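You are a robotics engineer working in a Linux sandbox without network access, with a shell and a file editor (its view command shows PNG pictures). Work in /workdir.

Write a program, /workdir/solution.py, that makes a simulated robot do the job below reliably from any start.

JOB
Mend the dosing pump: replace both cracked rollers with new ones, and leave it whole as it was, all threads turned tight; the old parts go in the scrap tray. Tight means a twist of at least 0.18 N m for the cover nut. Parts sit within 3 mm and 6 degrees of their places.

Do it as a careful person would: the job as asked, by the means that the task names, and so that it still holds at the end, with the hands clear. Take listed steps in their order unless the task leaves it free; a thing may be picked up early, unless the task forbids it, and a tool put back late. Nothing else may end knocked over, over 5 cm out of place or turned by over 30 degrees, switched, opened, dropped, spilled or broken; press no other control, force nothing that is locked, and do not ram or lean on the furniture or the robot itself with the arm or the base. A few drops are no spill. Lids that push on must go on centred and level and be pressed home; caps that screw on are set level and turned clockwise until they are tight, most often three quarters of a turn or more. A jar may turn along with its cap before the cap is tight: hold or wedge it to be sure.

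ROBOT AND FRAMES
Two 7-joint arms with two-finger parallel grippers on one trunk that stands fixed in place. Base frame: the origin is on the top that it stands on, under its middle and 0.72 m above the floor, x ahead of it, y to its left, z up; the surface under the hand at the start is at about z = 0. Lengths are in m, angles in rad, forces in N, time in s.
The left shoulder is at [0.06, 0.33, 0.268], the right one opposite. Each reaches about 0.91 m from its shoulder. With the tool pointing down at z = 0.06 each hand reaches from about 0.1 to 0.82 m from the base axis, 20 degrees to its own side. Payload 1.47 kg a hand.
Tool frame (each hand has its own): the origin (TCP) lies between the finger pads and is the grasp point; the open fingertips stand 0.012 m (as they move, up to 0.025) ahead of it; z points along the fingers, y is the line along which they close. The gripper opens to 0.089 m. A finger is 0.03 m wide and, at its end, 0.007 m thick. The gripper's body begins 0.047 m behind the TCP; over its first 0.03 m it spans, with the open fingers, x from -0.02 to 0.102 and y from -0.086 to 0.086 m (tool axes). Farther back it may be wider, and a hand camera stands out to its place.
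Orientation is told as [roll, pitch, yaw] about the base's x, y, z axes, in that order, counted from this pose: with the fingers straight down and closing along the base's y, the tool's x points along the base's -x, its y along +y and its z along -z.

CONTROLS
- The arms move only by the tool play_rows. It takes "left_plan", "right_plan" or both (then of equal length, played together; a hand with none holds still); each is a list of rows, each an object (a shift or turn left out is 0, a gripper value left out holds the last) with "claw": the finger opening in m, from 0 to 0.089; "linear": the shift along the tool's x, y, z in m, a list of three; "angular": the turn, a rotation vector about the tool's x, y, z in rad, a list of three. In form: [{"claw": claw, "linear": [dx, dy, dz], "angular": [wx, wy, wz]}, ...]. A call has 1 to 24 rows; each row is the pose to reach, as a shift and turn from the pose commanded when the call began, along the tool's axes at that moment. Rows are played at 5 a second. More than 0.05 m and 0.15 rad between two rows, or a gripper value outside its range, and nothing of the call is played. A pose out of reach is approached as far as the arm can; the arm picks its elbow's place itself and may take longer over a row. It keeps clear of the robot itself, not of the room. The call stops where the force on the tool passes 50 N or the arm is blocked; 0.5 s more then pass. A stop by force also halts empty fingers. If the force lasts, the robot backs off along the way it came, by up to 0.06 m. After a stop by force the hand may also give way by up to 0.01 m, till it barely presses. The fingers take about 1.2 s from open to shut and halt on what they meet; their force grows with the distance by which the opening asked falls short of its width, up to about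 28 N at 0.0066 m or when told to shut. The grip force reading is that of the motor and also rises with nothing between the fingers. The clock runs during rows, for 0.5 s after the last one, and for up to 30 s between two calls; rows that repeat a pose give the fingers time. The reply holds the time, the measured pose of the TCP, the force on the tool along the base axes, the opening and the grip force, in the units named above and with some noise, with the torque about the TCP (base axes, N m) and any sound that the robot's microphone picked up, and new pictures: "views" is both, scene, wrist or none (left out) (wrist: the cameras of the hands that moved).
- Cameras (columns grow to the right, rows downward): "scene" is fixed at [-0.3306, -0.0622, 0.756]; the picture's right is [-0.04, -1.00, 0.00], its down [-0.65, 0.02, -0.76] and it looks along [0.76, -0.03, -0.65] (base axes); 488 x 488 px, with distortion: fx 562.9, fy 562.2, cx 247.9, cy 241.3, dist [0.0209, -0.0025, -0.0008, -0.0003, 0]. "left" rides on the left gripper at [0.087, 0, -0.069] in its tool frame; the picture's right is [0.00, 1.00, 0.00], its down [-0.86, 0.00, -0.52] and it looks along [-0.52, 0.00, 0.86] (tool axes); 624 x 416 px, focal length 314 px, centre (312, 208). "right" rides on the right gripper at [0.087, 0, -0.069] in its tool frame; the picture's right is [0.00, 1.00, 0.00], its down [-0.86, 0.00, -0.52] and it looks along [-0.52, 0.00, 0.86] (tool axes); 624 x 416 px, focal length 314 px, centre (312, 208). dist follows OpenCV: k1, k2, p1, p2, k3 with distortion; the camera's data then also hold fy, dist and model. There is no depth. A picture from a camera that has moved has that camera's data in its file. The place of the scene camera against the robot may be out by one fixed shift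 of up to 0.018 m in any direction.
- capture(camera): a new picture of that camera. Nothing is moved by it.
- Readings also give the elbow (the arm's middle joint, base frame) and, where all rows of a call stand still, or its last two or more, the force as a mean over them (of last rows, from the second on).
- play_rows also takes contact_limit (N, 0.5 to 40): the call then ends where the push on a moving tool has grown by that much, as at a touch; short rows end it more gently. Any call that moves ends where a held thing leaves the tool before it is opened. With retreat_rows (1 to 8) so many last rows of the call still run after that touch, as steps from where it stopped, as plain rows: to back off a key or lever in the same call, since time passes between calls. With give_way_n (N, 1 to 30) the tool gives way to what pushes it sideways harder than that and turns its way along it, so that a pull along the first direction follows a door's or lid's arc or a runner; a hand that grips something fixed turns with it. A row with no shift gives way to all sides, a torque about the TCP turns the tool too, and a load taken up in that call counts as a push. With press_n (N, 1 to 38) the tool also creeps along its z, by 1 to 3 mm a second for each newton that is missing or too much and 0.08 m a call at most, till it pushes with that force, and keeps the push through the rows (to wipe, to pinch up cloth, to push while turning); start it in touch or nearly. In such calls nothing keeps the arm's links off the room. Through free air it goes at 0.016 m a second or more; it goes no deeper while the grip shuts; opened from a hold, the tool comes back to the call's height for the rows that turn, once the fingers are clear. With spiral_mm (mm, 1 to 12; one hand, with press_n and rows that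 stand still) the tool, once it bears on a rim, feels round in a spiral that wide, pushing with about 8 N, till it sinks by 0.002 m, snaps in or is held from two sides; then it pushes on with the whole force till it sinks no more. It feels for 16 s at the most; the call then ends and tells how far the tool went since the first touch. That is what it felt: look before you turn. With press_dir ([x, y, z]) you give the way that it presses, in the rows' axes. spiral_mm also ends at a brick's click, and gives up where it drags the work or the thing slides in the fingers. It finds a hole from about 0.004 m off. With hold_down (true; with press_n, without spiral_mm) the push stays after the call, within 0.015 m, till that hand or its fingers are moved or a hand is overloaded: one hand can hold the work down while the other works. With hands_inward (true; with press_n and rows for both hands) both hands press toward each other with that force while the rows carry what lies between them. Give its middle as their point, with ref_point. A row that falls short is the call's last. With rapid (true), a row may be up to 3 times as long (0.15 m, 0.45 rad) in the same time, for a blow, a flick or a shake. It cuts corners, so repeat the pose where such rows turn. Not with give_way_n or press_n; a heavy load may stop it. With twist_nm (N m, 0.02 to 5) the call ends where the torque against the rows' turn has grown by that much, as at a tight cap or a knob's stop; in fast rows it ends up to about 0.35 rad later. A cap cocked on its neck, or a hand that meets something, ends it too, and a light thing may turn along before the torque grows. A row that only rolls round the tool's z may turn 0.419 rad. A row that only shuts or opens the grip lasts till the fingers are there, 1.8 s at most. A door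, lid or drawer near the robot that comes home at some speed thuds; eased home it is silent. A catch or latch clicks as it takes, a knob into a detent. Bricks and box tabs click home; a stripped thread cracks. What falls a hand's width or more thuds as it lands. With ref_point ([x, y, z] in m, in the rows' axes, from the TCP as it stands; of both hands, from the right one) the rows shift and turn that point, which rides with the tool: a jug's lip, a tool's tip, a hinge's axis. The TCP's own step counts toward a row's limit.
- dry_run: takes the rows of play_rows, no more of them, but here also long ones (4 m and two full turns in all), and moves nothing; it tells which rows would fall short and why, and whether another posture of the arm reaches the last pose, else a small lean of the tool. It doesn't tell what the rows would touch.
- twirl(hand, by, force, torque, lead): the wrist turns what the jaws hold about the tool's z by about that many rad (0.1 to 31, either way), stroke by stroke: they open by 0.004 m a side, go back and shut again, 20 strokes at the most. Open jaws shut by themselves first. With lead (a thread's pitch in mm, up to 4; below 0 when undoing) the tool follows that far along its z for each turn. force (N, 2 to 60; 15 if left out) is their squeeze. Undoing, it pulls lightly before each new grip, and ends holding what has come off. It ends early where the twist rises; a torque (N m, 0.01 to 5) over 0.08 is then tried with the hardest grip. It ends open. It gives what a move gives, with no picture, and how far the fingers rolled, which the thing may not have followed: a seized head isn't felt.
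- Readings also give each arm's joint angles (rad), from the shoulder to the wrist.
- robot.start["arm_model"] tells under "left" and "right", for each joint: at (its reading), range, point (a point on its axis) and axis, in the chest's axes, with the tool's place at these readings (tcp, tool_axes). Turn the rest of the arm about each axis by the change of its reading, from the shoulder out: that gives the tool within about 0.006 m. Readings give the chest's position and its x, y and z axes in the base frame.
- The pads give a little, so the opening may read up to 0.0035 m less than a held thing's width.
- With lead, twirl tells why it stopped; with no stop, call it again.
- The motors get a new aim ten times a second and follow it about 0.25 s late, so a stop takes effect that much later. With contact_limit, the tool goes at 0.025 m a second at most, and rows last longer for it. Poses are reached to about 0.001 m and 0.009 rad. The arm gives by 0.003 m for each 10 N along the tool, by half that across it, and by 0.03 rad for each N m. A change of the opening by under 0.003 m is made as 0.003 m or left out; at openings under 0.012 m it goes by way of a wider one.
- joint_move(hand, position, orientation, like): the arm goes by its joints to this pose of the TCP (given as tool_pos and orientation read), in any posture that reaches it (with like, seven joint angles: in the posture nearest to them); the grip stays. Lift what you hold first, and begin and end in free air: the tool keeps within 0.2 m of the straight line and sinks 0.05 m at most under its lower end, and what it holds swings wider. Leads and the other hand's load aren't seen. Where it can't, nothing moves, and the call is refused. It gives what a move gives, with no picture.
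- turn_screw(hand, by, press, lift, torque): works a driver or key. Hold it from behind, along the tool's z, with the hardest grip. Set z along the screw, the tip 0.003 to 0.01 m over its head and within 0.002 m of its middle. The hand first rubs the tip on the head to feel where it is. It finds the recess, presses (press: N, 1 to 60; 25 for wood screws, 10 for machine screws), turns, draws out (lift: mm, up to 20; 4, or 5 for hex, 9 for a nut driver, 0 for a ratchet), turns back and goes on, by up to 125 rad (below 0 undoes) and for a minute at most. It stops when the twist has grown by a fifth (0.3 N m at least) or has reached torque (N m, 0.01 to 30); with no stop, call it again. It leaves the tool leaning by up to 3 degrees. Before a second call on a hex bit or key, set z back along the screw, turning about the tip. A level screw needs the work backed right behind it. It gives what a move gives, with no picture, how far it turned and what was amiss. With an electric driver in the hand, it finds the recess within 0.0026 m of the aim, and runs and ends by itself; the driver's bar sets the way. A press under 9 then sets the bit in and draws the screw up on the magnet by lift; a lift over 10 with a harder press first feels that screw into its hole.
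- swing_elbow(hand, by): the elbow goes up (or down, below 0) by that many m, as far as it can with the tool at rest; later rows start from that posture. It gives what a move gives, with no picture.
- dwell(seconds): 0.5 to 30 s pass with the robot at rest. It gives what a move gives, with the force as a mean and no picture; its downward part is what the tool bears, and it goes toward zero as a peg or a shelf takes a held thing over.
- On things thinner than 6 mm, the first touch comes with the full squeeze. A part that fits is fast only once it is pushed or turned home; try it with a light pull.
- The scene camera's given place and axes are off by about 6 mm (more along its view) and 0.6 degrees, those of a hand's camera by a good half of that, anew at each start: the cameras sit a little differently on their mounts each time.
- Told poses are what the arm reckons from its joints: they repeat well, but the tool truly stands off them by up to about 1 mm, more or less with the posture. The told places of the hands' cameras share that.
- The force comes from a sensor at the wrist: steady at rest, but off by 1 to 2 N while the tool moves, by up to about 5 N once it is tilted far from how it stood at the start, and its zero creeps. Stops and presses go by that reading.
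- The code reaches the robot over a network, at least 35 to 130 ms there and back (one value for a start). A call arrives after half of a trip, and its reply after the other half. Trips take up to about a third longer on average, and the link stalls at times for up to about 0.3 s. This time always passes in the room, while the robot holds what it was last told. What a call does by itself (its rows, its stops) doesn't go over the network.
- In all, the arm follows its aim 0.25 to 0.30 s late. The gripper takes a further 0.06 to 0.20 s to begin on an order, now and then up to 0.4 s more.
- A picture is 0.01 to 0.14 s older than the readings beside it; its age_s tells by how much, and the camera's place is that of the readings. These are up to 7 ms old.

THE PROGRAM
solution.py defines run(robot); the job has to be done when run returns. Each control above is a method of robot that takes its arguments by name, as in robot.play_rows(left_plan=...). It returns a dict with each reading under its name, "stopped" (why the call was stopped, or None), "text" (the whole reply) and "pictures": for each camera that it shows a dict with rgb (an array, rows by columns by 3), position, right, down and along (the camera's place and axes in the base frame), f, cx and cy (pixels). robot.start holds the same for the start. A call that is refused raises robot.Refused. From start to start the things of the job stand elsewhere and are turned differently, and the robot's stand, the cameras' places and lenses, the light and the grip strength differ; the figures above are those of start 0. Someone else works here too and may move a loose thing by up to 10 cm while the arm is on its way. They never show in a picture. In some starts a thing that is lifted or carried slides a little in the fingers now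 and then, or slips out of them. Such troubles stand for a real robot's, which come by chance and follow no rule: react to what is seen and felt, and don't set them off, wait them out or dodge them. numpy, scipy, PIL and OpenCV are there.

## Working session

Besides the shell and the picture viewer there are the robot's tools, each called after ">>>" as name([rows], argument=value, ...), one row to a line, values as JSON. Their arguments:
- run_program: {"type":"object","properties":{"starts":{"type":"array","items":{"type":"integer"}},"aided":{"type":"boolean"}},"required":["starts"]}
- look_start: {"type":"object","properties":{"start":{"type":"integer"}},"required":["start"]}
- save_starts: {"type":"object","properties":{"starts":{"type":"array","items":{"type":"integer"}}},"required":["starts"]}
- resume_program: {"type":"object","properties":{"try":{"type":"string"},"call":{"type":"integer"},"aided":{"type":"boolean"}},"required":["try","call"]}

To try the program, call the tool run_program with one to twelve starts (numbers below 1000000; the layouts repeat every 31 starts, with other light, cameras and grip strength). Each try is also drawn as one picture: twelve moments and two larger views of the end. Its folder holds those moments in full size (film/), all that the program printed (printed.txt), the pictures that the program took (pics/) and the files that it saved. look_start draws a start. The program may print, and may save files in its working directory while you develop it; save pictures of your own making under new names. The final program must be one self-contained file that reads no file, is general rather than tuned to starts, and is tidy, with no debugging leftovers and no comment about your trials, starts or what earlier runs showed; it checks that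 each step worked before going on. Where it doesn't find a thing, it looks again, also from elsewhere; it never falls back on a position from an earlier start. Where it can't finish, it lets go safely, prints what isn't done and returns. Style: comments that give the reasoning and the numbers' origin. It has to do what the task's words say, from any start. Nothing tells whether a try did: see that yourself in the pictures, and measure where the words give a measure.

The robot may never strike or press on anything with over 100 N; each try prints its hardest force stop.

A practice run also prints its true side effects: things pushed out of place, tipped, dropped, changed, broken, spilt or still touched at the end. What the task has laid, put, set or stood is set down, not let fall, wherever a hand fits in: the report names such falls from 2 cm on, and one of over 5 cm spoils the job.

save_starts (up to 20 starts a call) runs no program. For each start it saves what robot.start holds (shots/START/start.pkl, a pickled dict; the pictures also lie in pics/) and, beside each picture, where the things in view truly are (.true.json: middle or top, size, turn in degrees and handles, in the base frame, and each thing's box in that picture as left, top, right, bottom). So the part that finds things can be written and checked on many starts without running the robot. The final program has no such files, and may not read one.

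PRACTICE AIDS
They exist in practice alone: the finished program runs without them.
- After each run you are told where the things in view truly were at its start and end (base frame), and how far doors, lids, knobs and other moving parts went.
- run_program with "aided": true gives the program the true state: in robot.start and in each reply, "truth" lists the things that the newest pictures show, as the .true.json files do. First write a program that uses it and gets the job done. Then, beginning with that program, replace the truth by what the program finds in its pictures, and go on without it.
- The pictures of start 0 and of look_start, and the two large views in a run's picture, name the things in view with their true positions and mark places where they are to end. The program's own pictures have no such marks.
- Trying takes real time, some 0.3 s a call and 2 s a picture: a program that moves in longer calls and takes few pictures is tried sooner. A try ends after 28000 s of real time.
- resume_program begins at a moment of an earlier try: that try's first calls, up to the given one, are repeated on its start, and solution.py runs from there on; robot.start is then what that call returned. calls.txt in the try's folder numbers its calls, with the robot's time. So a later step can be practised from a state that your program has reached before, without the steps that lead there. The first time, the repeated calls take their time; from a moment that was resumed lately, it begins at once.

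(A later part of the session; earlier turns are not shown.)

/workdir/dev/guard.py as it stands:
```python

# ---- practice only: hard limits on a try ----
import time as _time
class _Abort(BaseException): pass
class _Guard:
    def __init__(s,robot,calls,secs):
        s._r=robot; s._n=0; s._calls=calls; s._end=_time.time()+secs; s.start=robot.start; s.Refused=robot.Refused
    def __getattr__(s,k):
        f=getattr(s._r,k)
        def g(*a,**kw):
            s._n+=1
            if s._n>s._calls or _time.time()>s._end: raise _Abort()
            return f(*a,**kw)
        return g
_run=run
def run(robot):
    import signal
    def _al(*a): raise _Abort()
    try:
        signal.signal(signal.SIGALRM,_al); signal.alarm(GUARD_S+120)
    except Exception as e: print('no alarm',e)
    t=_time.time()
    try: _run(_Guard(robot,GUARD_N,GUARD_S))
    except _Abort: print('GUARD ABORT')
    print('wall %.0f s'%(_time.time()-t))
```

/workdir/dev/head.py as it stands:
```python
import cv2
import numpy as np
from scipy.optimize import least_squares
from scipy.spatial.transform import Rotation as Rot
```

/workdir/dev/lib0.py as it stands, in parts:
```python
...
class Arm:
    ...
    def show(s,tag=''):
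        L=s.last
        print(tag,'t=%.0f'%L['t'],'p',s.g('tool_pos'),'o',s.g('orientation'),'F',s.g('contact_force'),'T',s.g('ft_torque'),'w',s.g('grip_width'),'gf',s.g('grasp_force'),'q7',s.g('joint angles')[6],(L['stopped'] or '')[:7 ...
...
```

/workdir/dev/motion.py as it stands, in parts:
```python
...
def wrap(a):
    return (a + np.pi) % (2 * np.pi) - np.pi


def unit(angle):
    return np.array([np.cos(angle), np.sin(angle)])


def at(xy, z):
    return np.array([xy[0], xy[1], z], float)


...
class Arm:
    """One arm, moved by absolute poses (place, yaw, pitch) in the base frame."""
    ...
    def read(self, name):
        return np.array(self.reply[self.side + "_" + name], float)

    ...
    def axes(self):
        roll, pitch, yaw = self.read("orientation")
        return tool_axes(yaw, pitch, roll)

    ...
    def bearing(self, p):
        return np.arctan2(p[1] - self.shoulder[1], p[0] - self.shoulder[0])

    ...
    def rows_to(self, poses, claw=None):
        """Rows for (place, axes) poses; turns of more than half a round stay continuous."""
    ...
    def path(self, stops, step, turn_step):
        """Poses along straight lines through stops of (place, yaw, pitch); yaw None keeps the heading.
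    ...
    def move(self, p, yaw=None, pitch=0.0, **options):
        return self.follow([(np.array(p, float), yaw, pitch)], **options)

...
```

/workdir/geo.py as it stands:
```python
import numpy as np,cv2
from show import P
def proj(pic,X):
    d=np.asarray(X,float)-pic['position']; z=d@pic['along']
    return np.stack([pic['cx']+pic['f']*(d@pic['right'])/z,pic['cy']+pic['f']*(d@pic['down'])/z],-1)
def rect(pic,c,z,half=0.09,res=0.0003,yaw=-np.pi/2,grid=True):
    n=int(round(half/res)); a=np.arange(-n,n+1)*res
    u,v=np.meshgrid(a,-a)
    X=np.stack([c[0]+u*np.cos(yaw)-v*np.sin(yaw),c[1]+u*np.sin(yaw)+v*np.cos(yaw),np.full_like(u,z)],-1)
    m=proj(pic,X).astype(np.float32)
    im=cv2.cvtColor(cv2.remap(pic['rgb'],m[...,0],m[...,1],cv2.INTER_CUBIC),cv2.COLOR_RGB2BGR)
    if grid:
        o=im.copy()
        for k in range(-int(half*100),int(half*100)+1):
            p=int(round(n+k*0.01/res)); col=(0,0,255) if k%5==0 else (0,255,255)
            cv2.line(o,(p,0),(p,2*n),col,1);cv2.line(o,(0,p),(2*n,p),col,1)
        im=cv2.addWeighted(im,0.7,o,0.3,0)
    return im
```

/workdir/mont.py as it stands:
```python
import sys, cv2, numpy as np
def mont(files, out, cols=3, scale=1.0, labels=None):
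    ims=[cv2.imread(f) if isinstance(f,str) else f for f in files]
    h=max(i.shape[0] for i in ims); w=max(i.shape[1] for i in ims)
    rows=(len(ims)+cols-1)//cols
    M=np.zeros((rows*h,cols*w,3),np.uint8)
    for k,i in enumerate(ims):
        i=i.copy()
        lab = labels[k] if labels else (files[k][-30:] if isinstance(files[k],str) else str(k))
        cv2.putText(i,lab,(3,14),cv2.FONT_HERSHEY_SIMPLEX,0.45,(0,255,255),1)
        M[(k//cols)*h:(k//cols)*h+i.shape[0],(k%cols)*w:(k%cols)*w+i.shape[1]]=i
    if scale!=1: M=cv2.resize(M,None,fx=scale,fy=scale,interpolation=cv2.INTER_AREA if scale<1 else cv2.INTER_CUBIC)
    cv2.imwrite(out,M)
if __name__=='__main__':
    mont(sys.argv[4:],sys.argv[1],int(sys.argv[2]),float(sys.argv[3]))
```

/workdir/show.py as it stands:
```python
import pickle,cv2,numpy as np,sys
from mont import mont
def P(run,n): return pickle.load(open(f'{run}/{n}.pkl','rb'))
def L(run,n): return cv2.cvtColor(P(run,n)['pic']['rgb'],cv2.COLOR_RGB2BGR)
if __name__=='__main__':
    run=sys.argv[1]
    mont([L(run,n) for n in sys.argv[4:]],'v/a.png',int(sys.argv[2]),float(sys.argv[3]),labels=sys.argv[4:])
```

```bash
cd /workdir && cat > dev/e4.py <<'EOF'
GUARD_N,GUARD_S=900,600
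def lean_axes(yaw,pitch,roll): return Rot.from_euler('xyz',[roll,pitch,yaw]).as_matrix()@np.diag([-1.,1,-1])
def run(robot):
    L=Arm(robot,'left'); R=Arm(robot,'right')
    L.move([0.27,-0.05,0.25],np.pi/2)
    def dry(stops,final=None):
        poses=L.path(stops,0.15,0.8)
        if final: poses+=final
        t=robot.dry_run(left_plan=L.rows_to(poses))['text']
        return t
    print(dry([(at([0.22,0.184],0.2),np.pi/2,0),(at([0.142,0.184],0.2),np.pi/2,0),(at([0.142,0.184],0.04),np.pi/2,0)]))
    for r in (0.16,0.18,0.2,0.22):
        p=L.shoulder+r*unit(-1.06)
        print(r,[int('short' not in dry([(at([0.25,0.1],0.2),y,0),(at(p,0.16),y,0),(at(p,0.04),y,0)])) for y in np.radians([0,45,90,135,180,225])])
    for az,r,z in [(-30,0.5,0.42),(-70,0.5,0.42),(-110,0.45,0.42)]:
        a=np.radians(az); p=at(R.shoulder+r*unit(a),z)
        like=[a,0.1,0,1.5,0,1.6,0.0]
        try:
            R.reply=robot.joint_move(hand='right',position=p.tolist(),orientation=[0,0,wrap(a+np.pi)],like=like)
        except robot.Refused as e: print('refused',e); continue
        print('park',az,R.read('joint angles'),R.read('elbow'),R.reply['t'])
        p=at([0.162,-0.212],0.137); b=L.bearing(p)+np.pi
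        print(' nut',[int('short' not in dry([(p+[0.05,0.05,0.05],b+w,0),(p,b+w,0)])) for w in (-2.9,-2.4,-1.8,-1.2,-0.6,0,1.2,1.8,2.4,2.9)])
        p=np.array([0.076,-0.254,0.037])
        for pitch,roll in [(0,0),(0.2,0),(0.35,0),(0,0.25),(0,-0.25),(-0.5,0),(-0.9,0)]:
            out=''
            for yaw in np.radians(np.arange(0,360,30)):
                A=lean_axes(yaw,pitch,roll)
                t=dry([(at([0.2,-0.12],0.22),yaw,0)],[(at([0.13,-0.15],0.2),A),(p-A[:,2]*0.08+[0,0.01,0],A),(p,A)])
                out+=str(int('short' not in t))
            print(' ',pitch,roll,out)
    robot.capture(camera='scene')
EOF
cat dev/head.py dev/motion.py dev/e4.py dev/guard.py > solution.py
```

```text
(no output)
```

>>> run_program(starts=[21], aided=true)

```text
start 21: the program ran to its end; ended at 37 s after 312 calls; force stops 0; side effects: none; picture: runs/014_start21/film.png
truly, at the start (base frame, m): pump tube middle [0.16, -0.15, 0.063], turned -90.0 degrees; roller middle [0.19, 0.07, 0.015], turned -36.0 degrees; rotor bar middle [0.172, -0.15, 0.082], turned -90.0 degrees; pump cover middle [0.162, -0.15, 0.088], turned -90.0 degrees; rotor cap middle [0.172, -0.15, 0.094], turned -90.0 degrees; cover nut middle [0.162, -0.088, 0.118], turned -90.0 degrees; cover nut middle [0.162, -0.212, 0.118], turned -90.0 degrees; cracked roller middle [0.172, -0.171, 0.065], turned -90.0 degrees; scrap top [0.142, 0.184, 0.007], turned 72.0 degrees; leaflet middle [0.495, -0.02, 0.133], turned -100.0 degrees; scrap tray middle [0.142, 0.184, 0.018], turned 72.0 degrees
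truly, at the end (base frame, m): pump tube middle [0.16, -0.15, 0.063], turned -90.0 degrees; roller middle [0.19, 0.07, 0.015], turned -36.0 degrees; rotor bar middle [0.172, -0.15, 0.082], turned -90.0 degrees; pump cover middle [0.162, -0.15, 0.088], turned -90.0 degrees; cover nut middle [0.162, -0.088, 0.118], turned -90.0 degrees; cover nut middle [0.162, -0.212, 0.118], turned -90.0 degrees; scrap top [0.142, 0.184, 0.007], turned 72.0 degrees; leaflet middle [0.495, -0.02, 0.133], turned -100.0 degrees; scrap tray middle [0.142, 0.184, 0.018], turned 72.0 degrees
left hand would fall short: row 5 (row 5: joint 2, 4 at its end (1 is at the shoulder); short by 0.011 m and 0.0 rad; another posture of the arm reaches the last pose)
0.16 [0, 0, 0, 0, 0, 0]
0.18 [1, 1, 0, 0, 0, 0]
0.2 [1, 1, 1, 1, 1, 1]
0.22 [1, 1, 1, 1, 1, 1]
park -30 [-0.435  0.14  -0.099  1.318  0.012  1.684 -0.01 ] [ 0.1419 -0.3741  0.5509] 8.9
 nut [0, 0, 0, 0, 0, 0, 0, 0, 0, 0]
  0 0 000000000000
  0.2 0 000000000000
  0.35 0 000000000000
  0 0.25 000000000000
  0 -0.25 000000000000
  -0.5 0 000000000000
  -0.9 0 000000000000
park -70 [-1.237  0.138  0.017  1.319 -0.003  1.684  0.005] [ 0.0911 -0.417   0.551 ] 18.5
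 nut [0, 0, 0, 0, 0, 0, 0, 0, 0, 0]
  0 0 000000000000
  0.2 0 000000000000
  0.35 0 000000000000
  0 0.25 000000000000
  0 -0.25 000000000000
  -0.5 0 000000000000
  -0.9 0 000000000000
park -110 [-1.89  -0.049 -0.024  1.545 -0.003  1.646  0.003] [ 0.047  -0.366   0.5631] 29.1
 nut [1, 1, 1, 0, 0, 1, 1, 1, 1, 1]
  0 0 000000000000
  0.2 0 000000000000
  0.35 0 000000000000
  0 0.25 000000000000
  0 -0.25 000000000000
  -0.5 0 000000000000
  -0.9 0 000000000000
wall 159 s
```

```bash
cd /workdir; python3 - <<'EOF'
from show import *
import glob
ims=[L('runs/013_start21',n) for n in ['first','s0','s1','c0','c3']]+[cv2.imread(sorted(glob.glob('runs/014_start21/pics/*scene.png'))[-1])]
mont(ims,'v/a.png',3,1)
EOF
```

```text
(no output)
```

View /workdir/v/a.png

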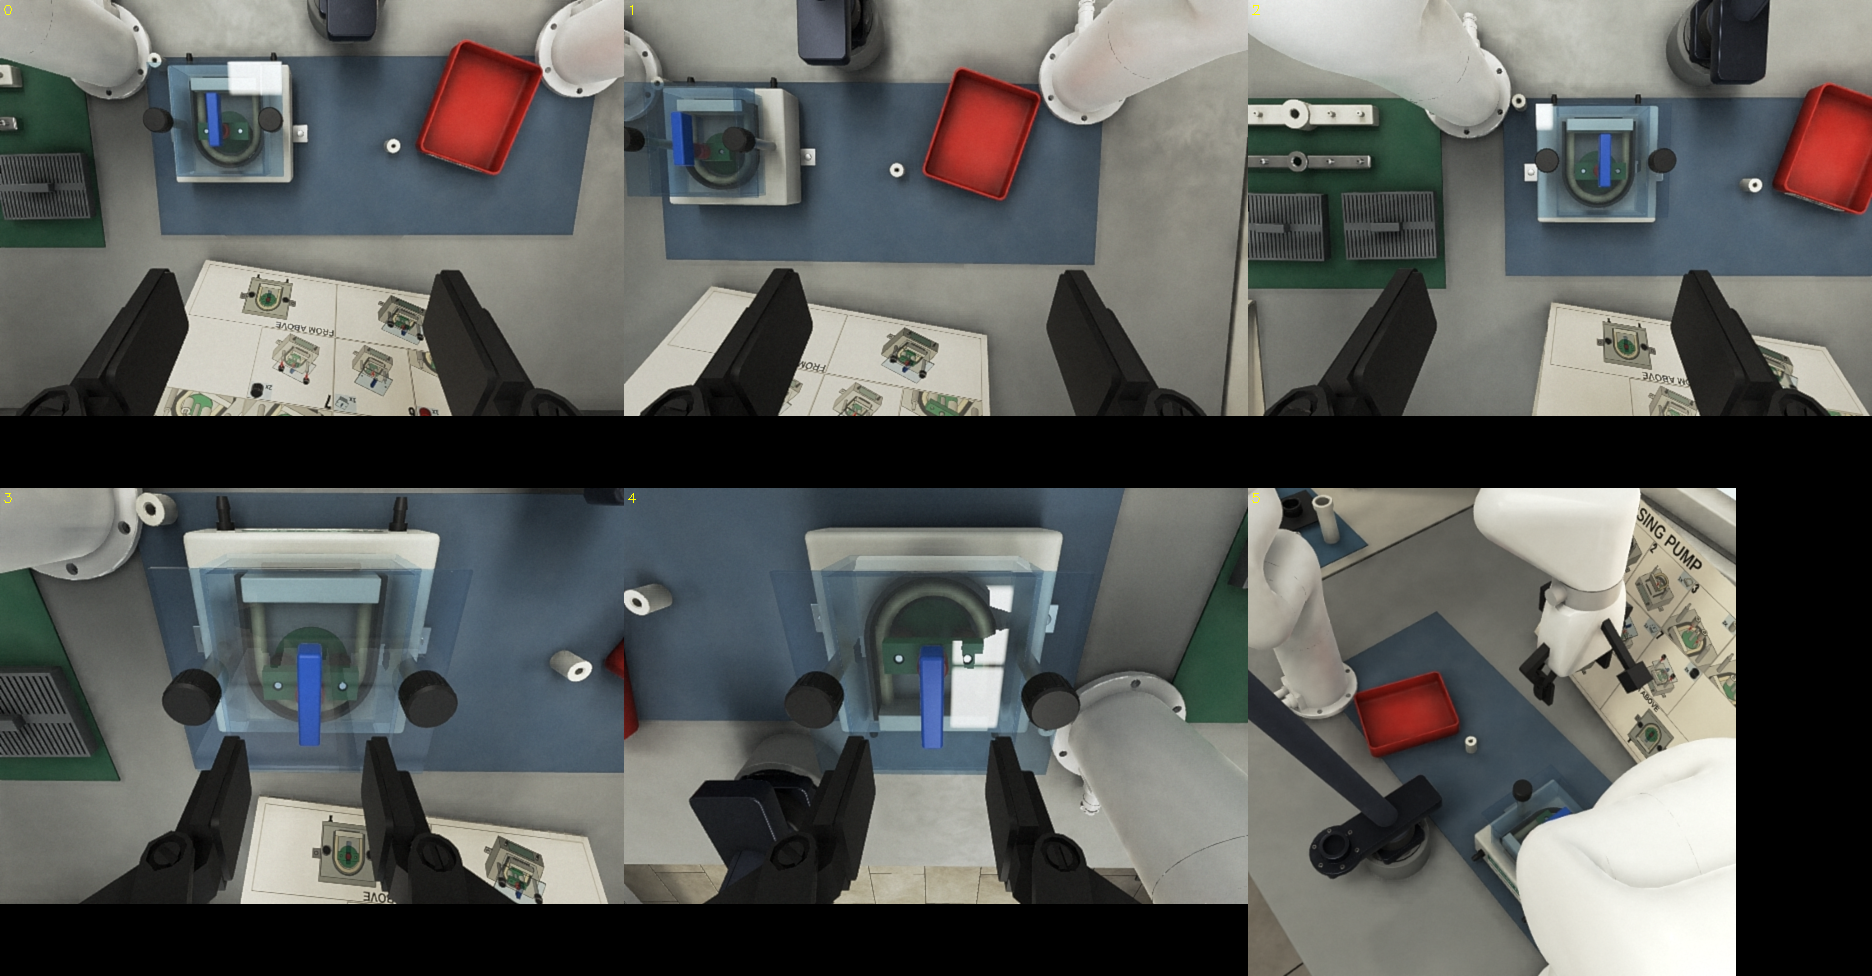

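```bash
cd /workdir && cat > dev/e4.py <<'EOF'
import re
GUARD_N,GUARD_S=900,600
def lean_axes(yaw,pitch,roll): return Rot.from_euler('xyz',[roll,pitch,yaw]).as_matrix()@np.diag([-1.,1,-1])
def run(robot):
    L=Arm(robot,'left'); R=Arm(robot,'right')
    L.move([0.27,-0.05,0.25],np.pi/2,claw=0.03)
    def dry(stops,final=None):
        poses=L.path(stops,0.15,0.8)
        if final: poses+=final
        t=robot.dry_run(left_plan=L.rows_to(poses))['text']
        return t,len(poses)
    for az,r,z in [(-45,0.5,0.42)]:
        a=np.radians(az); p=at(R.shoulder+r*unit(a),z)
        like=[a+3.0,-0.3,-3.0,1.5,0,1.6,0.0]
        try:
            R.reply=robot.joint_move(hand='right',position=p.tolist(),orientation=[0,0,wrap(a+np.pi)],like=like)
        except robot.Refused as e: print('refused',e); continue
        print('park',az,R.read('joint angles'),R.read('elbow'),R.reply['t'])
        p=at([0.162,-0.212],0.137); b=L.bearing(p)+np.pi
        print(' nut',[int('short' not in dry([(p+[0.05,0.05,0.05],b+w,0),(p,b+w,0)])[0]) for w in (-2.9,-2.4,-1.8,-1.2,-0.6,0,1.2,1.8,2.4,2.9)])
        p=np.array([0.076,-0.254,0.037])
        for pitch,roll in [(0,0),(-0.2,0),(-0.35,0),(0,0.25),(0,-0.25),(0.5,0),(0.9,0)]:
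            out=[]
            for yaw in np.radians(np.arange(0,360,30)):
                A=lean_axes(yaw,pitch,roll)
                if A[1,2]>0.05: out.append('.'); continue
                t,n=dry([(at([0.2,-0.12],0.22),yaw,0)],[(p-A[:,2]*0.1+[0,0.07,0],A),(p+[0,0.05,0.01],A),(p,A)])
                m=re.search(r'\(row (\d+): ([^;]*); short by ([\d.]+)',t)
                out.append('OK' if 'short' not in t else '%d:%s%d'%(n-int(m[1]),m[2][0],float(m[3])*1000))
            print(' ',pitch,roll,*out)
    robot.capture(camera='scene')
EOF
cat dev/head.py dev/motion.py dev/e4.py dev/guard.py > solution.py
```

```text
(no output)
```

>>> run_program(starts=[21])

```text
start 21: the program ran to its end; ended at 12 s after 67 calls; force stops 0; side effects: none; picture: runs/015_start21/film.png
truly, at the start (base frame, m): pump tube middle [0.16, -0.15, 0.063], turned -90.0 degrees; roller middle [0.19, 0.07, 0.015], turned -36.0 degrees; rotor bar middle [0.172, -0.15, 0.082], turned -90.0 degrees; pump cover middle [0.162, -0.15, 0.088], turned -90.0 degrees; rotor cap middle [0.172, -0.15, 0.094], turned -90.0 degrees; cover nut middle [0.162, -0.088, 0.118], turned -90.0 degrees; cover nut middle [0.162, -0.212, 0.118], turned -90.0 degrees; cracked roller middle [0.172, -0.171, 0.065], turned -90.0 degrees; scrap top [0.142, 0.184, 0.007], turned 72.0 degrees; leaflet middle [0.495, -0.02, 0.133], turned -100.0 degrees; scrap tray middle [0.142, 0.184, 0.018], turned 72.0 degrees
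truly, at the end (base frame, m): pump tube middle [0.16, -0.15, 0.063], turned -90.0 degrees; roller middle [0.076, -0.254, 0.015], turned -103.0 degrees; roller middle [0.19, 0.07, 0.015], turned -36.0 degrees; rotor bar middle [0.172, -0.15, 0.082], turned -90.0 degrees; pump cover middle [0.162, -0.15, 0.088], turned -90.0 degrees; rotor cap middle [0.172, -0.15, 0.094], turned -90.0 degrees; cover nut middle [0.162, -0.088, 0.118], turned -90.0 degrees; cover nut middle [0.162, -0.212, 0.118], turned -90.0 degrees; cracked roller middle [0.172, -0.129, 0.065], turned -90.0 degrees; cracked roller middle [0.172, -0.171, 0.065], turned -90.0 degrees; scrap top [0.142, 0.184, 0.007], turned 72.0 degrees; leaflet middle [0.495, -0.02, 0.133], turned -100.0 degrees; scrap tray middle [0.142, 0.184, 0.018], turned 72.0 degrees; leaflet middle [0.459, -0.87, 0.133], turned -90.0 degrees; scrap screen middle [0.25, -0.603, 0.017], turned -1.0 degrees
park -45 [ 2.061 -0.145 -2.806  1.318 -0.045  1.686  0.035] [ 0.118  -0.403   0.5511] 7.0
 nut [1, 1, 1, 0, 1, 1, 1, 1, 1, 1]
  0 0 1:t10 0:t47 2:t70 2:t53 1:t37 0:t52 1:t11 0:t47 0:t46 0:t46 0:t40 0:t52
  -0.2 0 1:t26 . . . . . 1:t6 0:t38 0:t28 0:t28 0:t23 0:t50
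  -0.35 0 1:t29 . . . . . 1:t7 0:t32 0:t19 0:t14 0:t19 0:t47
  0 0.25 . . . 1:t85 0:t27 0:t39 0:t40 0:t30 0:t37 2:t11 . .
  0 -0.25 0:t40 0:t30 1:t37 2:t86 . . . . . 0:t38 0:t22 0:t39
  0.5 0 1:t7 0:t28 0:t45 0:t46 0:t33 0:t44 1:t28 . . . . .
  0.9 0 0:t51 0:t27 0:t29 0:t20 2:t48 2:t83 2:t12 . . . . .
wall 32 s
```

```bash
cd /workdir
cat > dev/vision.py <<'EOF'
def turned(yaw):
    c, s = np.cos(yaw), np.sin(yaw)
    return np.array([[c, -s, 0], [s, c, 0], [0, 0, 1.0]])


def circle(radius, z, n=36):
    a = np.arange(n) * 2 * np.pi / n
    return np.column_stack([radius * np.cos(a), radius * np.sin(a), np.full(n, z)])


def cylinder(radius, height, bevel=0.0):
    """Rim points of an upright cylinder whose top centre is the origin."""
    return np.vstack([circle(radius - bevel, 0), circle(radius, -bevel - 1e-5), circle(radius, -height)])


def block(half_x, half_y, height, bevel=0.0):
    """Corner points of a block whose top centre is the origin."""
    signs = [(1, 1), (1, -1), (-1, -1), (-1, 1)]
    layers = [(bevel, bevel, 0.0)] + [(a, b, z) for z in (-bevel - 1e-5, -height) for a, b in ((bevel, 0), (0, bevel))]
    return np.array([[sx * (half_x - a), sy * (half_y - b), z] for a, b, z in layers for sx, sy in signs])


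# Colours are told apart by differences of channels: blur moves no edge in these.
TINTS = {"dark": (-1 / 3, -1 / 3, -1 / 3), "white": (1 / 3, 1 / 3, 1 / 3), "red": (1, -0.5, -0.5),
         "green": (-0.5, 1, -0.5), "blue": (-0.5, -0.5, 1), "brown": (1, 0, -1)}


class View:
    """A picture with its camera. `mount` (shift, turn; camera axes) corrects the told camera pose."""

    def __init__(self, picture, mount=None):
        self.rgb = np.asarray(picture["rgb"], np.float32)[..., :3]
        self.told_place = np.array(picture["position"], float)
        self.told_axes = Rot.from_matrix(np.column_stack([picture[k] for k in ("right", "down", "along")])).as_matrix()
        self.focal = np.array([picture["f"], picture.get("fy", picture["f"])], float)
        self.centre = np.array([picture["cx"], picture["cy"]], float)
        self.dist = np.array(picture.get("dist", np.zeros(5)), float)
        self.set_mount(np.zeros(6) if mount is None else mount)

    def set_mount(self, mount):
        self.place = self.told_place + self.told_axes @ mount[:3]
        self.axes = self.told_axes @ Rot.from_rotvec(mount[3:]).as_matrix()

    def project(self, points):
        local = (np.asarray(points, float) - self.place) @ self.axes
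        flat = local[..., :2] / np.maximum(local[..., 2:], 1e-3)
        if self.dist.any():
            square = np.minimum((flat ** 2).sum(-1, keepdims=True), 1.0)
            flat = flat * (1 + self.dist[0] * square + self.dist[1] * square ** 2)
        return flat * self.focal + self.centre

    def on_plane(self, pixel, z):
        """Where the rays through these pixels meet the level plane at height z."""
        flat = (np.asarray(pixel, float) - self.centre) / self.focal
        flat = flat / (1 + self.dist[0] * (flat ** 2).sum(-1, keepdims=True))
        ray = np.concatenate([flat, np.ones_like(flat[..., :1])], -1) @ self.axes.T
        return self.place + ray * (z - self.place[2]) / np.minimum(ray[..., 2:], -1e-3)

    def inside(self, pixel, border=2):
        rows, columns = self.rgb.shape[:2]
        return ((pixel >= border) & (pixel <= np.array([columns, rows]) - 1 - border)).all(-1)

    def tint(self, name):
        return self.rgb @ np.array(TINTS[name], np.float32)

    def sample(self, image, pixel):
        """The image's values at pixels given as an array of (rows, columns, 2)."""
        return cv2.remap(image, np.clip(pixel, -1e4, 1e4).astype(np.float32), None, cv2.INTER_LINEAR,
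                         borderMode=cv2.BORDER_REPLICATE)

    def colours(self, points):
        return self.sample(self.rgb, self.project(np.reshape(points, (1, -1, 3))))[0]

    def blobs(self, mask, least):
        """Pixel lists (column, row) of the mask's connected patches, largest first."""
        count, labels, stats, _ = cv2.connectedComponentsWithStats(mask.astype(np.uint8))
        order = [k for k in 1 + np.argsort(-stats[1:, 4]) if stats[k, 4] >= least]
        return [np.argwhere(labels == k)[:, ::-1].astype(float) for k in order[:12]]


def outline_edges(view, shape, place, axes, tint, reach):
    """Looks for the edge of a convex shape up to `reach` pixels from where it should be.

    Returns the outline's points (in the shape's frame), the pixels found for them, the outward
    normals and the share of the outline on which an edge was seen.
    """
    pixel = view.project(place + shape @ axes.T)
    hull = cv2.convexHull(pixel.astype(np.float32), returnPoints=False)[:, 0]
    corners = pixel[hull]
    sides = np.roll(corners, -1, 0) - corners
    lengths = np.linalg.norm(sides, axis=1)
    ends = np.cumsum(lengths)
    along = (np.arange(80) + 0.5) * ends[-1] / 80
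    side = np.searchsorted(ends, along)
    share = ((along - ends[side] + lengths[side]) / lengths[side])[:, None]
    points = shape[hull[side]] * (1 - share) + shape[np.roll(hull, -1)[side]] * share
    normals = sides[side][:, ::-1] * [1, -1] / lengths[side, None]
    start = view.project(place + points @ axes.T)
    normals *= np.sign(((start - corners.mean(0)) * normals).sum(1))[:, None]
    steps = np.arange(-reach - 1.5, reach + 1.51, 0.5)
    image = cv2.GaussianBlur(view.tint(tint), (0, 0), 0.7)
    profile = view.sample(image, start[:, None] + steps[None, :, None] * normals[:, None])
    fall = profile[:, :-4] - profile[:, 4:]
    steps = steps[2:-2]
    # Of two edges on a line the nearer one wins unless the other is far stronger.
    best = np.clip(np.argmax(fall * np.exp(-0.5 * (steps / reach) ** 2), axis=1), 1, len(steps) - 2)
    a, b, c = (fall[np.arange(len(best)), best + k] for k in (-1, 0, 1))
    offset = steps[best] + 0.5 * np.clip(0.5 * (a - c) / np.minimum(a - 2 * b + c, -1e-3), -1, 1)
    good = (b > max(4.0, 0.2 * np.percentile(b, 70))) & view.inside(start, reach)
    return points[good], (start + offset[:, None] * normals)[good], normals[good]


def edge_misses(view, edges, place, axes):
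    points, pixel, normals = edges
    return ((view.project(place + points @ axes.T) - pixel) * normals).sum(1)
EOF
cat > t_cal.py <<'EOF'
import sys,pickle,os,glob
exec(open('dev/head.py').read()+open('dev/motion.py').read()+open('dev/vision.py').read())
from show import P
NUT=cylinder(0.013,0.018,0.001); HANDLE=block(0.006,0.0275,0.016,0.001)
def fit(views,x0,half=0.0):
    x=np.r_[x0,0,np.zeros(6),0,0]
    parts=[(NUT,[-0.062,0,0.127],'dark',0),(NUT,[0.062,0,0.127],'dark',0),(HANDLE,[0,0,0.125],'blue',1)]
    for v in views: v.centre=v.centre-half
    for reach in (14,7,4,3):
        E=[]
        for v in views:
            v.set_mount(x[4:10])
            for sh,o,t,b in parts:
                A=turned(x[2]); E.append((v,outline_edges(v,sh,np.r_[x[:2],x[3]]+A@o,A,t,reach),o,b))
        def res(x):
            for v in views: v.set_mount(x[4:10])
            A=turned(x[2])
            r=[edge_misses(v,e,np.r_[x[:2],x[3]]+A@o,A)+x[10+b] for v,e,o,b in E]
            return np.r_[np.concatenate(r),x[3]/0.0005*0.5,x[4:7]/0.003*2,x[7:10]/0.006*2]
        s=least_squares(res,x,loss='soft_l1',f_scale=reach/6,x_scale=[1e-3,1e-3,1e-2,1e-3]+[1e-3]*3+[3e-3]*3+[1,1]); x=s.x
    r=res(x)[:-7]
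    return x,np.median(np.abs(r)),len(r),E
for d in sorted(glob.glob('runs/013_*')):
    names=[n for n in ['c0','c1','c2','c3','c4'] if os.path.exists(f'{d}/{n}.pkl')]
    t=[t for t in P(d,'c0')['truth'] if t['name']=='pump cover'][0]
    x0=np.r_[np.array(t['centre'][:2]),np.radians(t['yaw'])]
    for nm in (names,['c0','c3']):
        V=[View(P(d,n)['pic']) for n in nm]
        x,m,n,E=fit(V,x0+[0.002,-0.002,0.02])
        print(d[-7:],len(nm),'pump',np.round((x[:3]-x0)*1000,1),'z',round(x[3]*1000,1),'mount',np.round(x[4:10]*1000,1),'bias',x[10:].round(2),'res',round(m,2),n)
EOF
python3 t_cal.py
```

```text
_start1 5 pump [ 0.1 -0.3  1.4] z -0.0 mount [ 3.7 -2.4 -0.6  1.   9.9  0. ] bias [-0.12 -0.65] res 0.33 1098
_start1 2 pump [ 0.1 -0.3  0.3] z -0.0 mount [ 3.8 -2.4 -0.6  1.1  9.1  0.7] bias [-0.17 -0.38] res 0.2 476
start10 5 pump [ 0.2  0.5 -3.2] z -0.6 mount [-1.5  2.   0.4  6.1 -1.1  7.5] bias [-0.19 -0.7 ] res 0.43 1130
start10 2 pump [0.3 0.4 4.8] z -0.1 mount [-1.6  1.   0.1 -0.2 -0.3  0.1] bias [-0.3  -0.47] res 0.23 454
start21 5 pump [-0.7 -0.  -3.9] z 0.1 mount [  3.9  -0.2   0.1   0.4 -10.   -1.3] bias [-0.18 -0.75] res 0.56 1126
start21 2 pump [-1.2 -0.1 -2.4] z 0.0 mount [ 3.3 -0.   0.   0.6 -6.8 -2.1] bias [-0.19 -0.44] res 0.26 471
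start29 3 pump [ 0.4  0.5 -2.1] z -0.6 mount [-7.   4.  -0.7  0.8  6.8  0.7] bias [-0.17 -0.57] res 0.26 713
start29 2 pump [ 0.4  0.5 -3.8] z -0.6 mount [-6.5  3.9 -0.7  0.3  3.9  1.8] bias [-0.17 -0.48] res 0.23 479
```

```bash
cd /workdir; ls; ls dev runs | head -80; cat dev/head.py dev/motion.py
```

```text
dev
geo.py
mont.py
pics
runs
shots
show.py
solution.py
start0
t_cal.py
tab.py
v
dev:
e1.py
e2.py
e3.py
e4.py
guard.py
head.py
lib0.py
motion.py
vision.py

runs:
003_start2
004_start2
005_start2
006_start2
007_start2
008_start2
009_start2
010_start2
011_start2
012_start2
013_start1
013_start10
013_start21
013_start29
014_start21
015_start21
import cv2
import numpy as np
from scipy.optimize import least_squares
from scipy.spatial.transform import Rotation as Rot
class Failure(Exception):
    """A step that did not work and that its caller may try again or give up."""


def wrap(a):
    return (a + np.pi) % (2 * np.pi) - np.pi


def unit(angle):
    return np.array([np.cos(angle), np.sin(angle)])


def at(xy, z):
    return np.array([xy[0], xy[1], z], float)


def tool_axes(yaw, pitch=0.0, roll=0.0):
    """Tool axes (columns) for an orientation as the robot tells it."""
    return Rot.from_euler("xyz", [roll, pitch, yaw]).as_matrix() @ np.diag([-1.0, 1.0, -1.0])


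class Arm:
    """One arm, moved by absolute poses (place, yaw, pitch) in the base frame."""

    def __init__(self, robot, side):
        self.robot, self.side = robot, side
        self.sign = 1 if side == "left" else -1
        self.shoulder = np.array(robot.start["arm_model"][side]["point"][0][:2], float)
        self.reply = robot.start
        self.forget_aim()

    def read(self, name):
        return np.array(self.reply[self.side + "_" + name], float)

    @property
    def pos(self):
        return self.read("tool_pos")

    @property
    def axes(self):
        roll, pitch, yaw = self.read("orientation")
        return tool_axes(yaw, pitch, roll)

    @property
    def width(self):
        return float(self.read("grip_width"))

    @property
    def yaw(self):
        return float(self.read("orientation")[2])

    def forget_aim(self):
        """Rows count from the commanded pose, which no reply tells; start again from the measured one."""
        self.aim, self.aim_axes, self.samples = self.pos, self.axes, 1

    def bearing(self, p):
        return np.arctan2(p[1] - self.shoulder[1], p[0] - self.shoulder[0])

    def wrist_for(self, p, yaw):
        """The last joint's angle (mirrored for the right arm) with the hand upright at p and the elbow up."""
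        return wrap(yaw - self.bearing(p) - np.pi)

    def rows_to(self, poses, claw=None):
        """Rows for (place, axes) poses; turns of more than half a round stay continuous."""
        rows, before = [], np.zeros(3)
        for p, axes in poses:
            turn = Rot.from_matrix(self.aim_axes.T @ axes).as_rotvec()
            size = np.linalg.norm(turn)
            if size > 1e-6:
                turn = min((turn * (1 + k * 2 * np.pi / size) for k in (0, -1, 1)),
                           key=lambda t: np.linalg.norm(t - before))
            before = turn
            rows.append({"linear": (self.aim_axes.T @ (p - self.aim)).tolist(), "angular": turn.tolist()})
            if claw is not None:
                rows[-1]["claw"] = float(np.clip(claw, 0, 0.089))
        return rows

    def path(self, stops, step, turn_step):
        """Poses along straight lines through stops of (place, yaw, pitch); yaw None keeps the heading.

        The hand turns the way round that keeps the last joint inside its range.
        """
        roll, pitch, yaw = Rot.from_matrix(self.aim_axes @ np.diag([-1.0, 1.0, -1.0])).as_euler("xyz")
        here, angles = self.aim, np.array([yaw, pitch, roll])
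        joint = self.sign * self.read("joint angles")[6]
        wrist = joint + wrap(self.wrist_for(here, yaw) - joint)
        poses = []
        for p, yaw, pitch in stops:
            swing = wrap(self.bearing(p) - self.bearing(here))
            if yaw is None:
                goal, wrist = np.array([angles[0], pitch, 0.0]), wrist - swing
            else:
                goal = np.array([angles[0] + self.wrist_for(p, yaw) - wrist + swing, pitch, 0.0])
                wrist = self.wrist_for(p, yaw)
            n = int(max(1, np.ceil(np.linalg.norm(p - here) / step), np.ceil(np.linalg.norm(goal - angles) / turn_step)))
            poses += [(here + (p - here) * k / n, tool_axes(*(angles + (goal - angles) * k / n))) for k in range(1, n + 1)]
            here, angles = p, goal
        return poses

    def can_reach(self, stops):
        """Whether the arm could follow these stops from where it is without meeting a limit or the robot."""
        poses = self.path(stops, 0.12, 0.7)
        if len(poses) > 24:
            poses = self.path(stops, 0.3, 1.5)
        try:
            reply = self.robot.dry_run(**{self.side + "_plan": self.rows_to(poses)})
        except self.robot.Refused:
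            return False
        return "fall short" not in reply["text"]

    def play(self, poses, claw=None, **options):
        """One call. Returns why it stopped, or None."""
        self.reply = self.robot.play_rows(**{self.side + "_plan": self.rows_to(poses, claw)}, **options)
        short = "out of reach" in self.reply["text"]
        if self.reply["stopped"] or short or "press_n" in options:
            self.forget_aim()
        else:
            # Each pose is missed by a new 0.4 mm or so: the mean miss is the error of our own aim.
            self.aim, self.aim_axes = poses[-1]
            if claw is None or claw > 0:
                self.samples = min(self.samples + 1, 5)
                self.aim = self.aim + (self.pos - self.aim) / self.samples
                miss = Rot.from_matrix(self.axes @ self.aim_axes.T).as_rotvec()
                self.aim_axes = Rot.from_rotvec(miss / self.samples).as_matrix() @ self.aim_axes
        if short:
            raise Failure("the %s arm cannot get to %s" % (self.side, np.round(poses[-1][0], 3)))
        return self.reply["stopped"]

    def follow(self, stops, claw=None, step=0.035, **options):
        poses = self.path(stops, step, 0.14)
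        for k in range(0, len(poses), 24):
            stopped = self.play(poses[k:k + 24], claw, **options)
            if stopped:
                return stopped
        return None

    def move(self, p, yaw=None, pitch=0.0, **options):
        return self.follow([(np.array(p, float), yaw, pitch)], **options)

    def grip(self, width):
        """Sets the opening with the hand at rest."""
        self.reply = self.robot.play_rows(**{self.side + "_plan": [{"claw": float(np.clip(width, 0, 0.089))}]})
        return self.width
```

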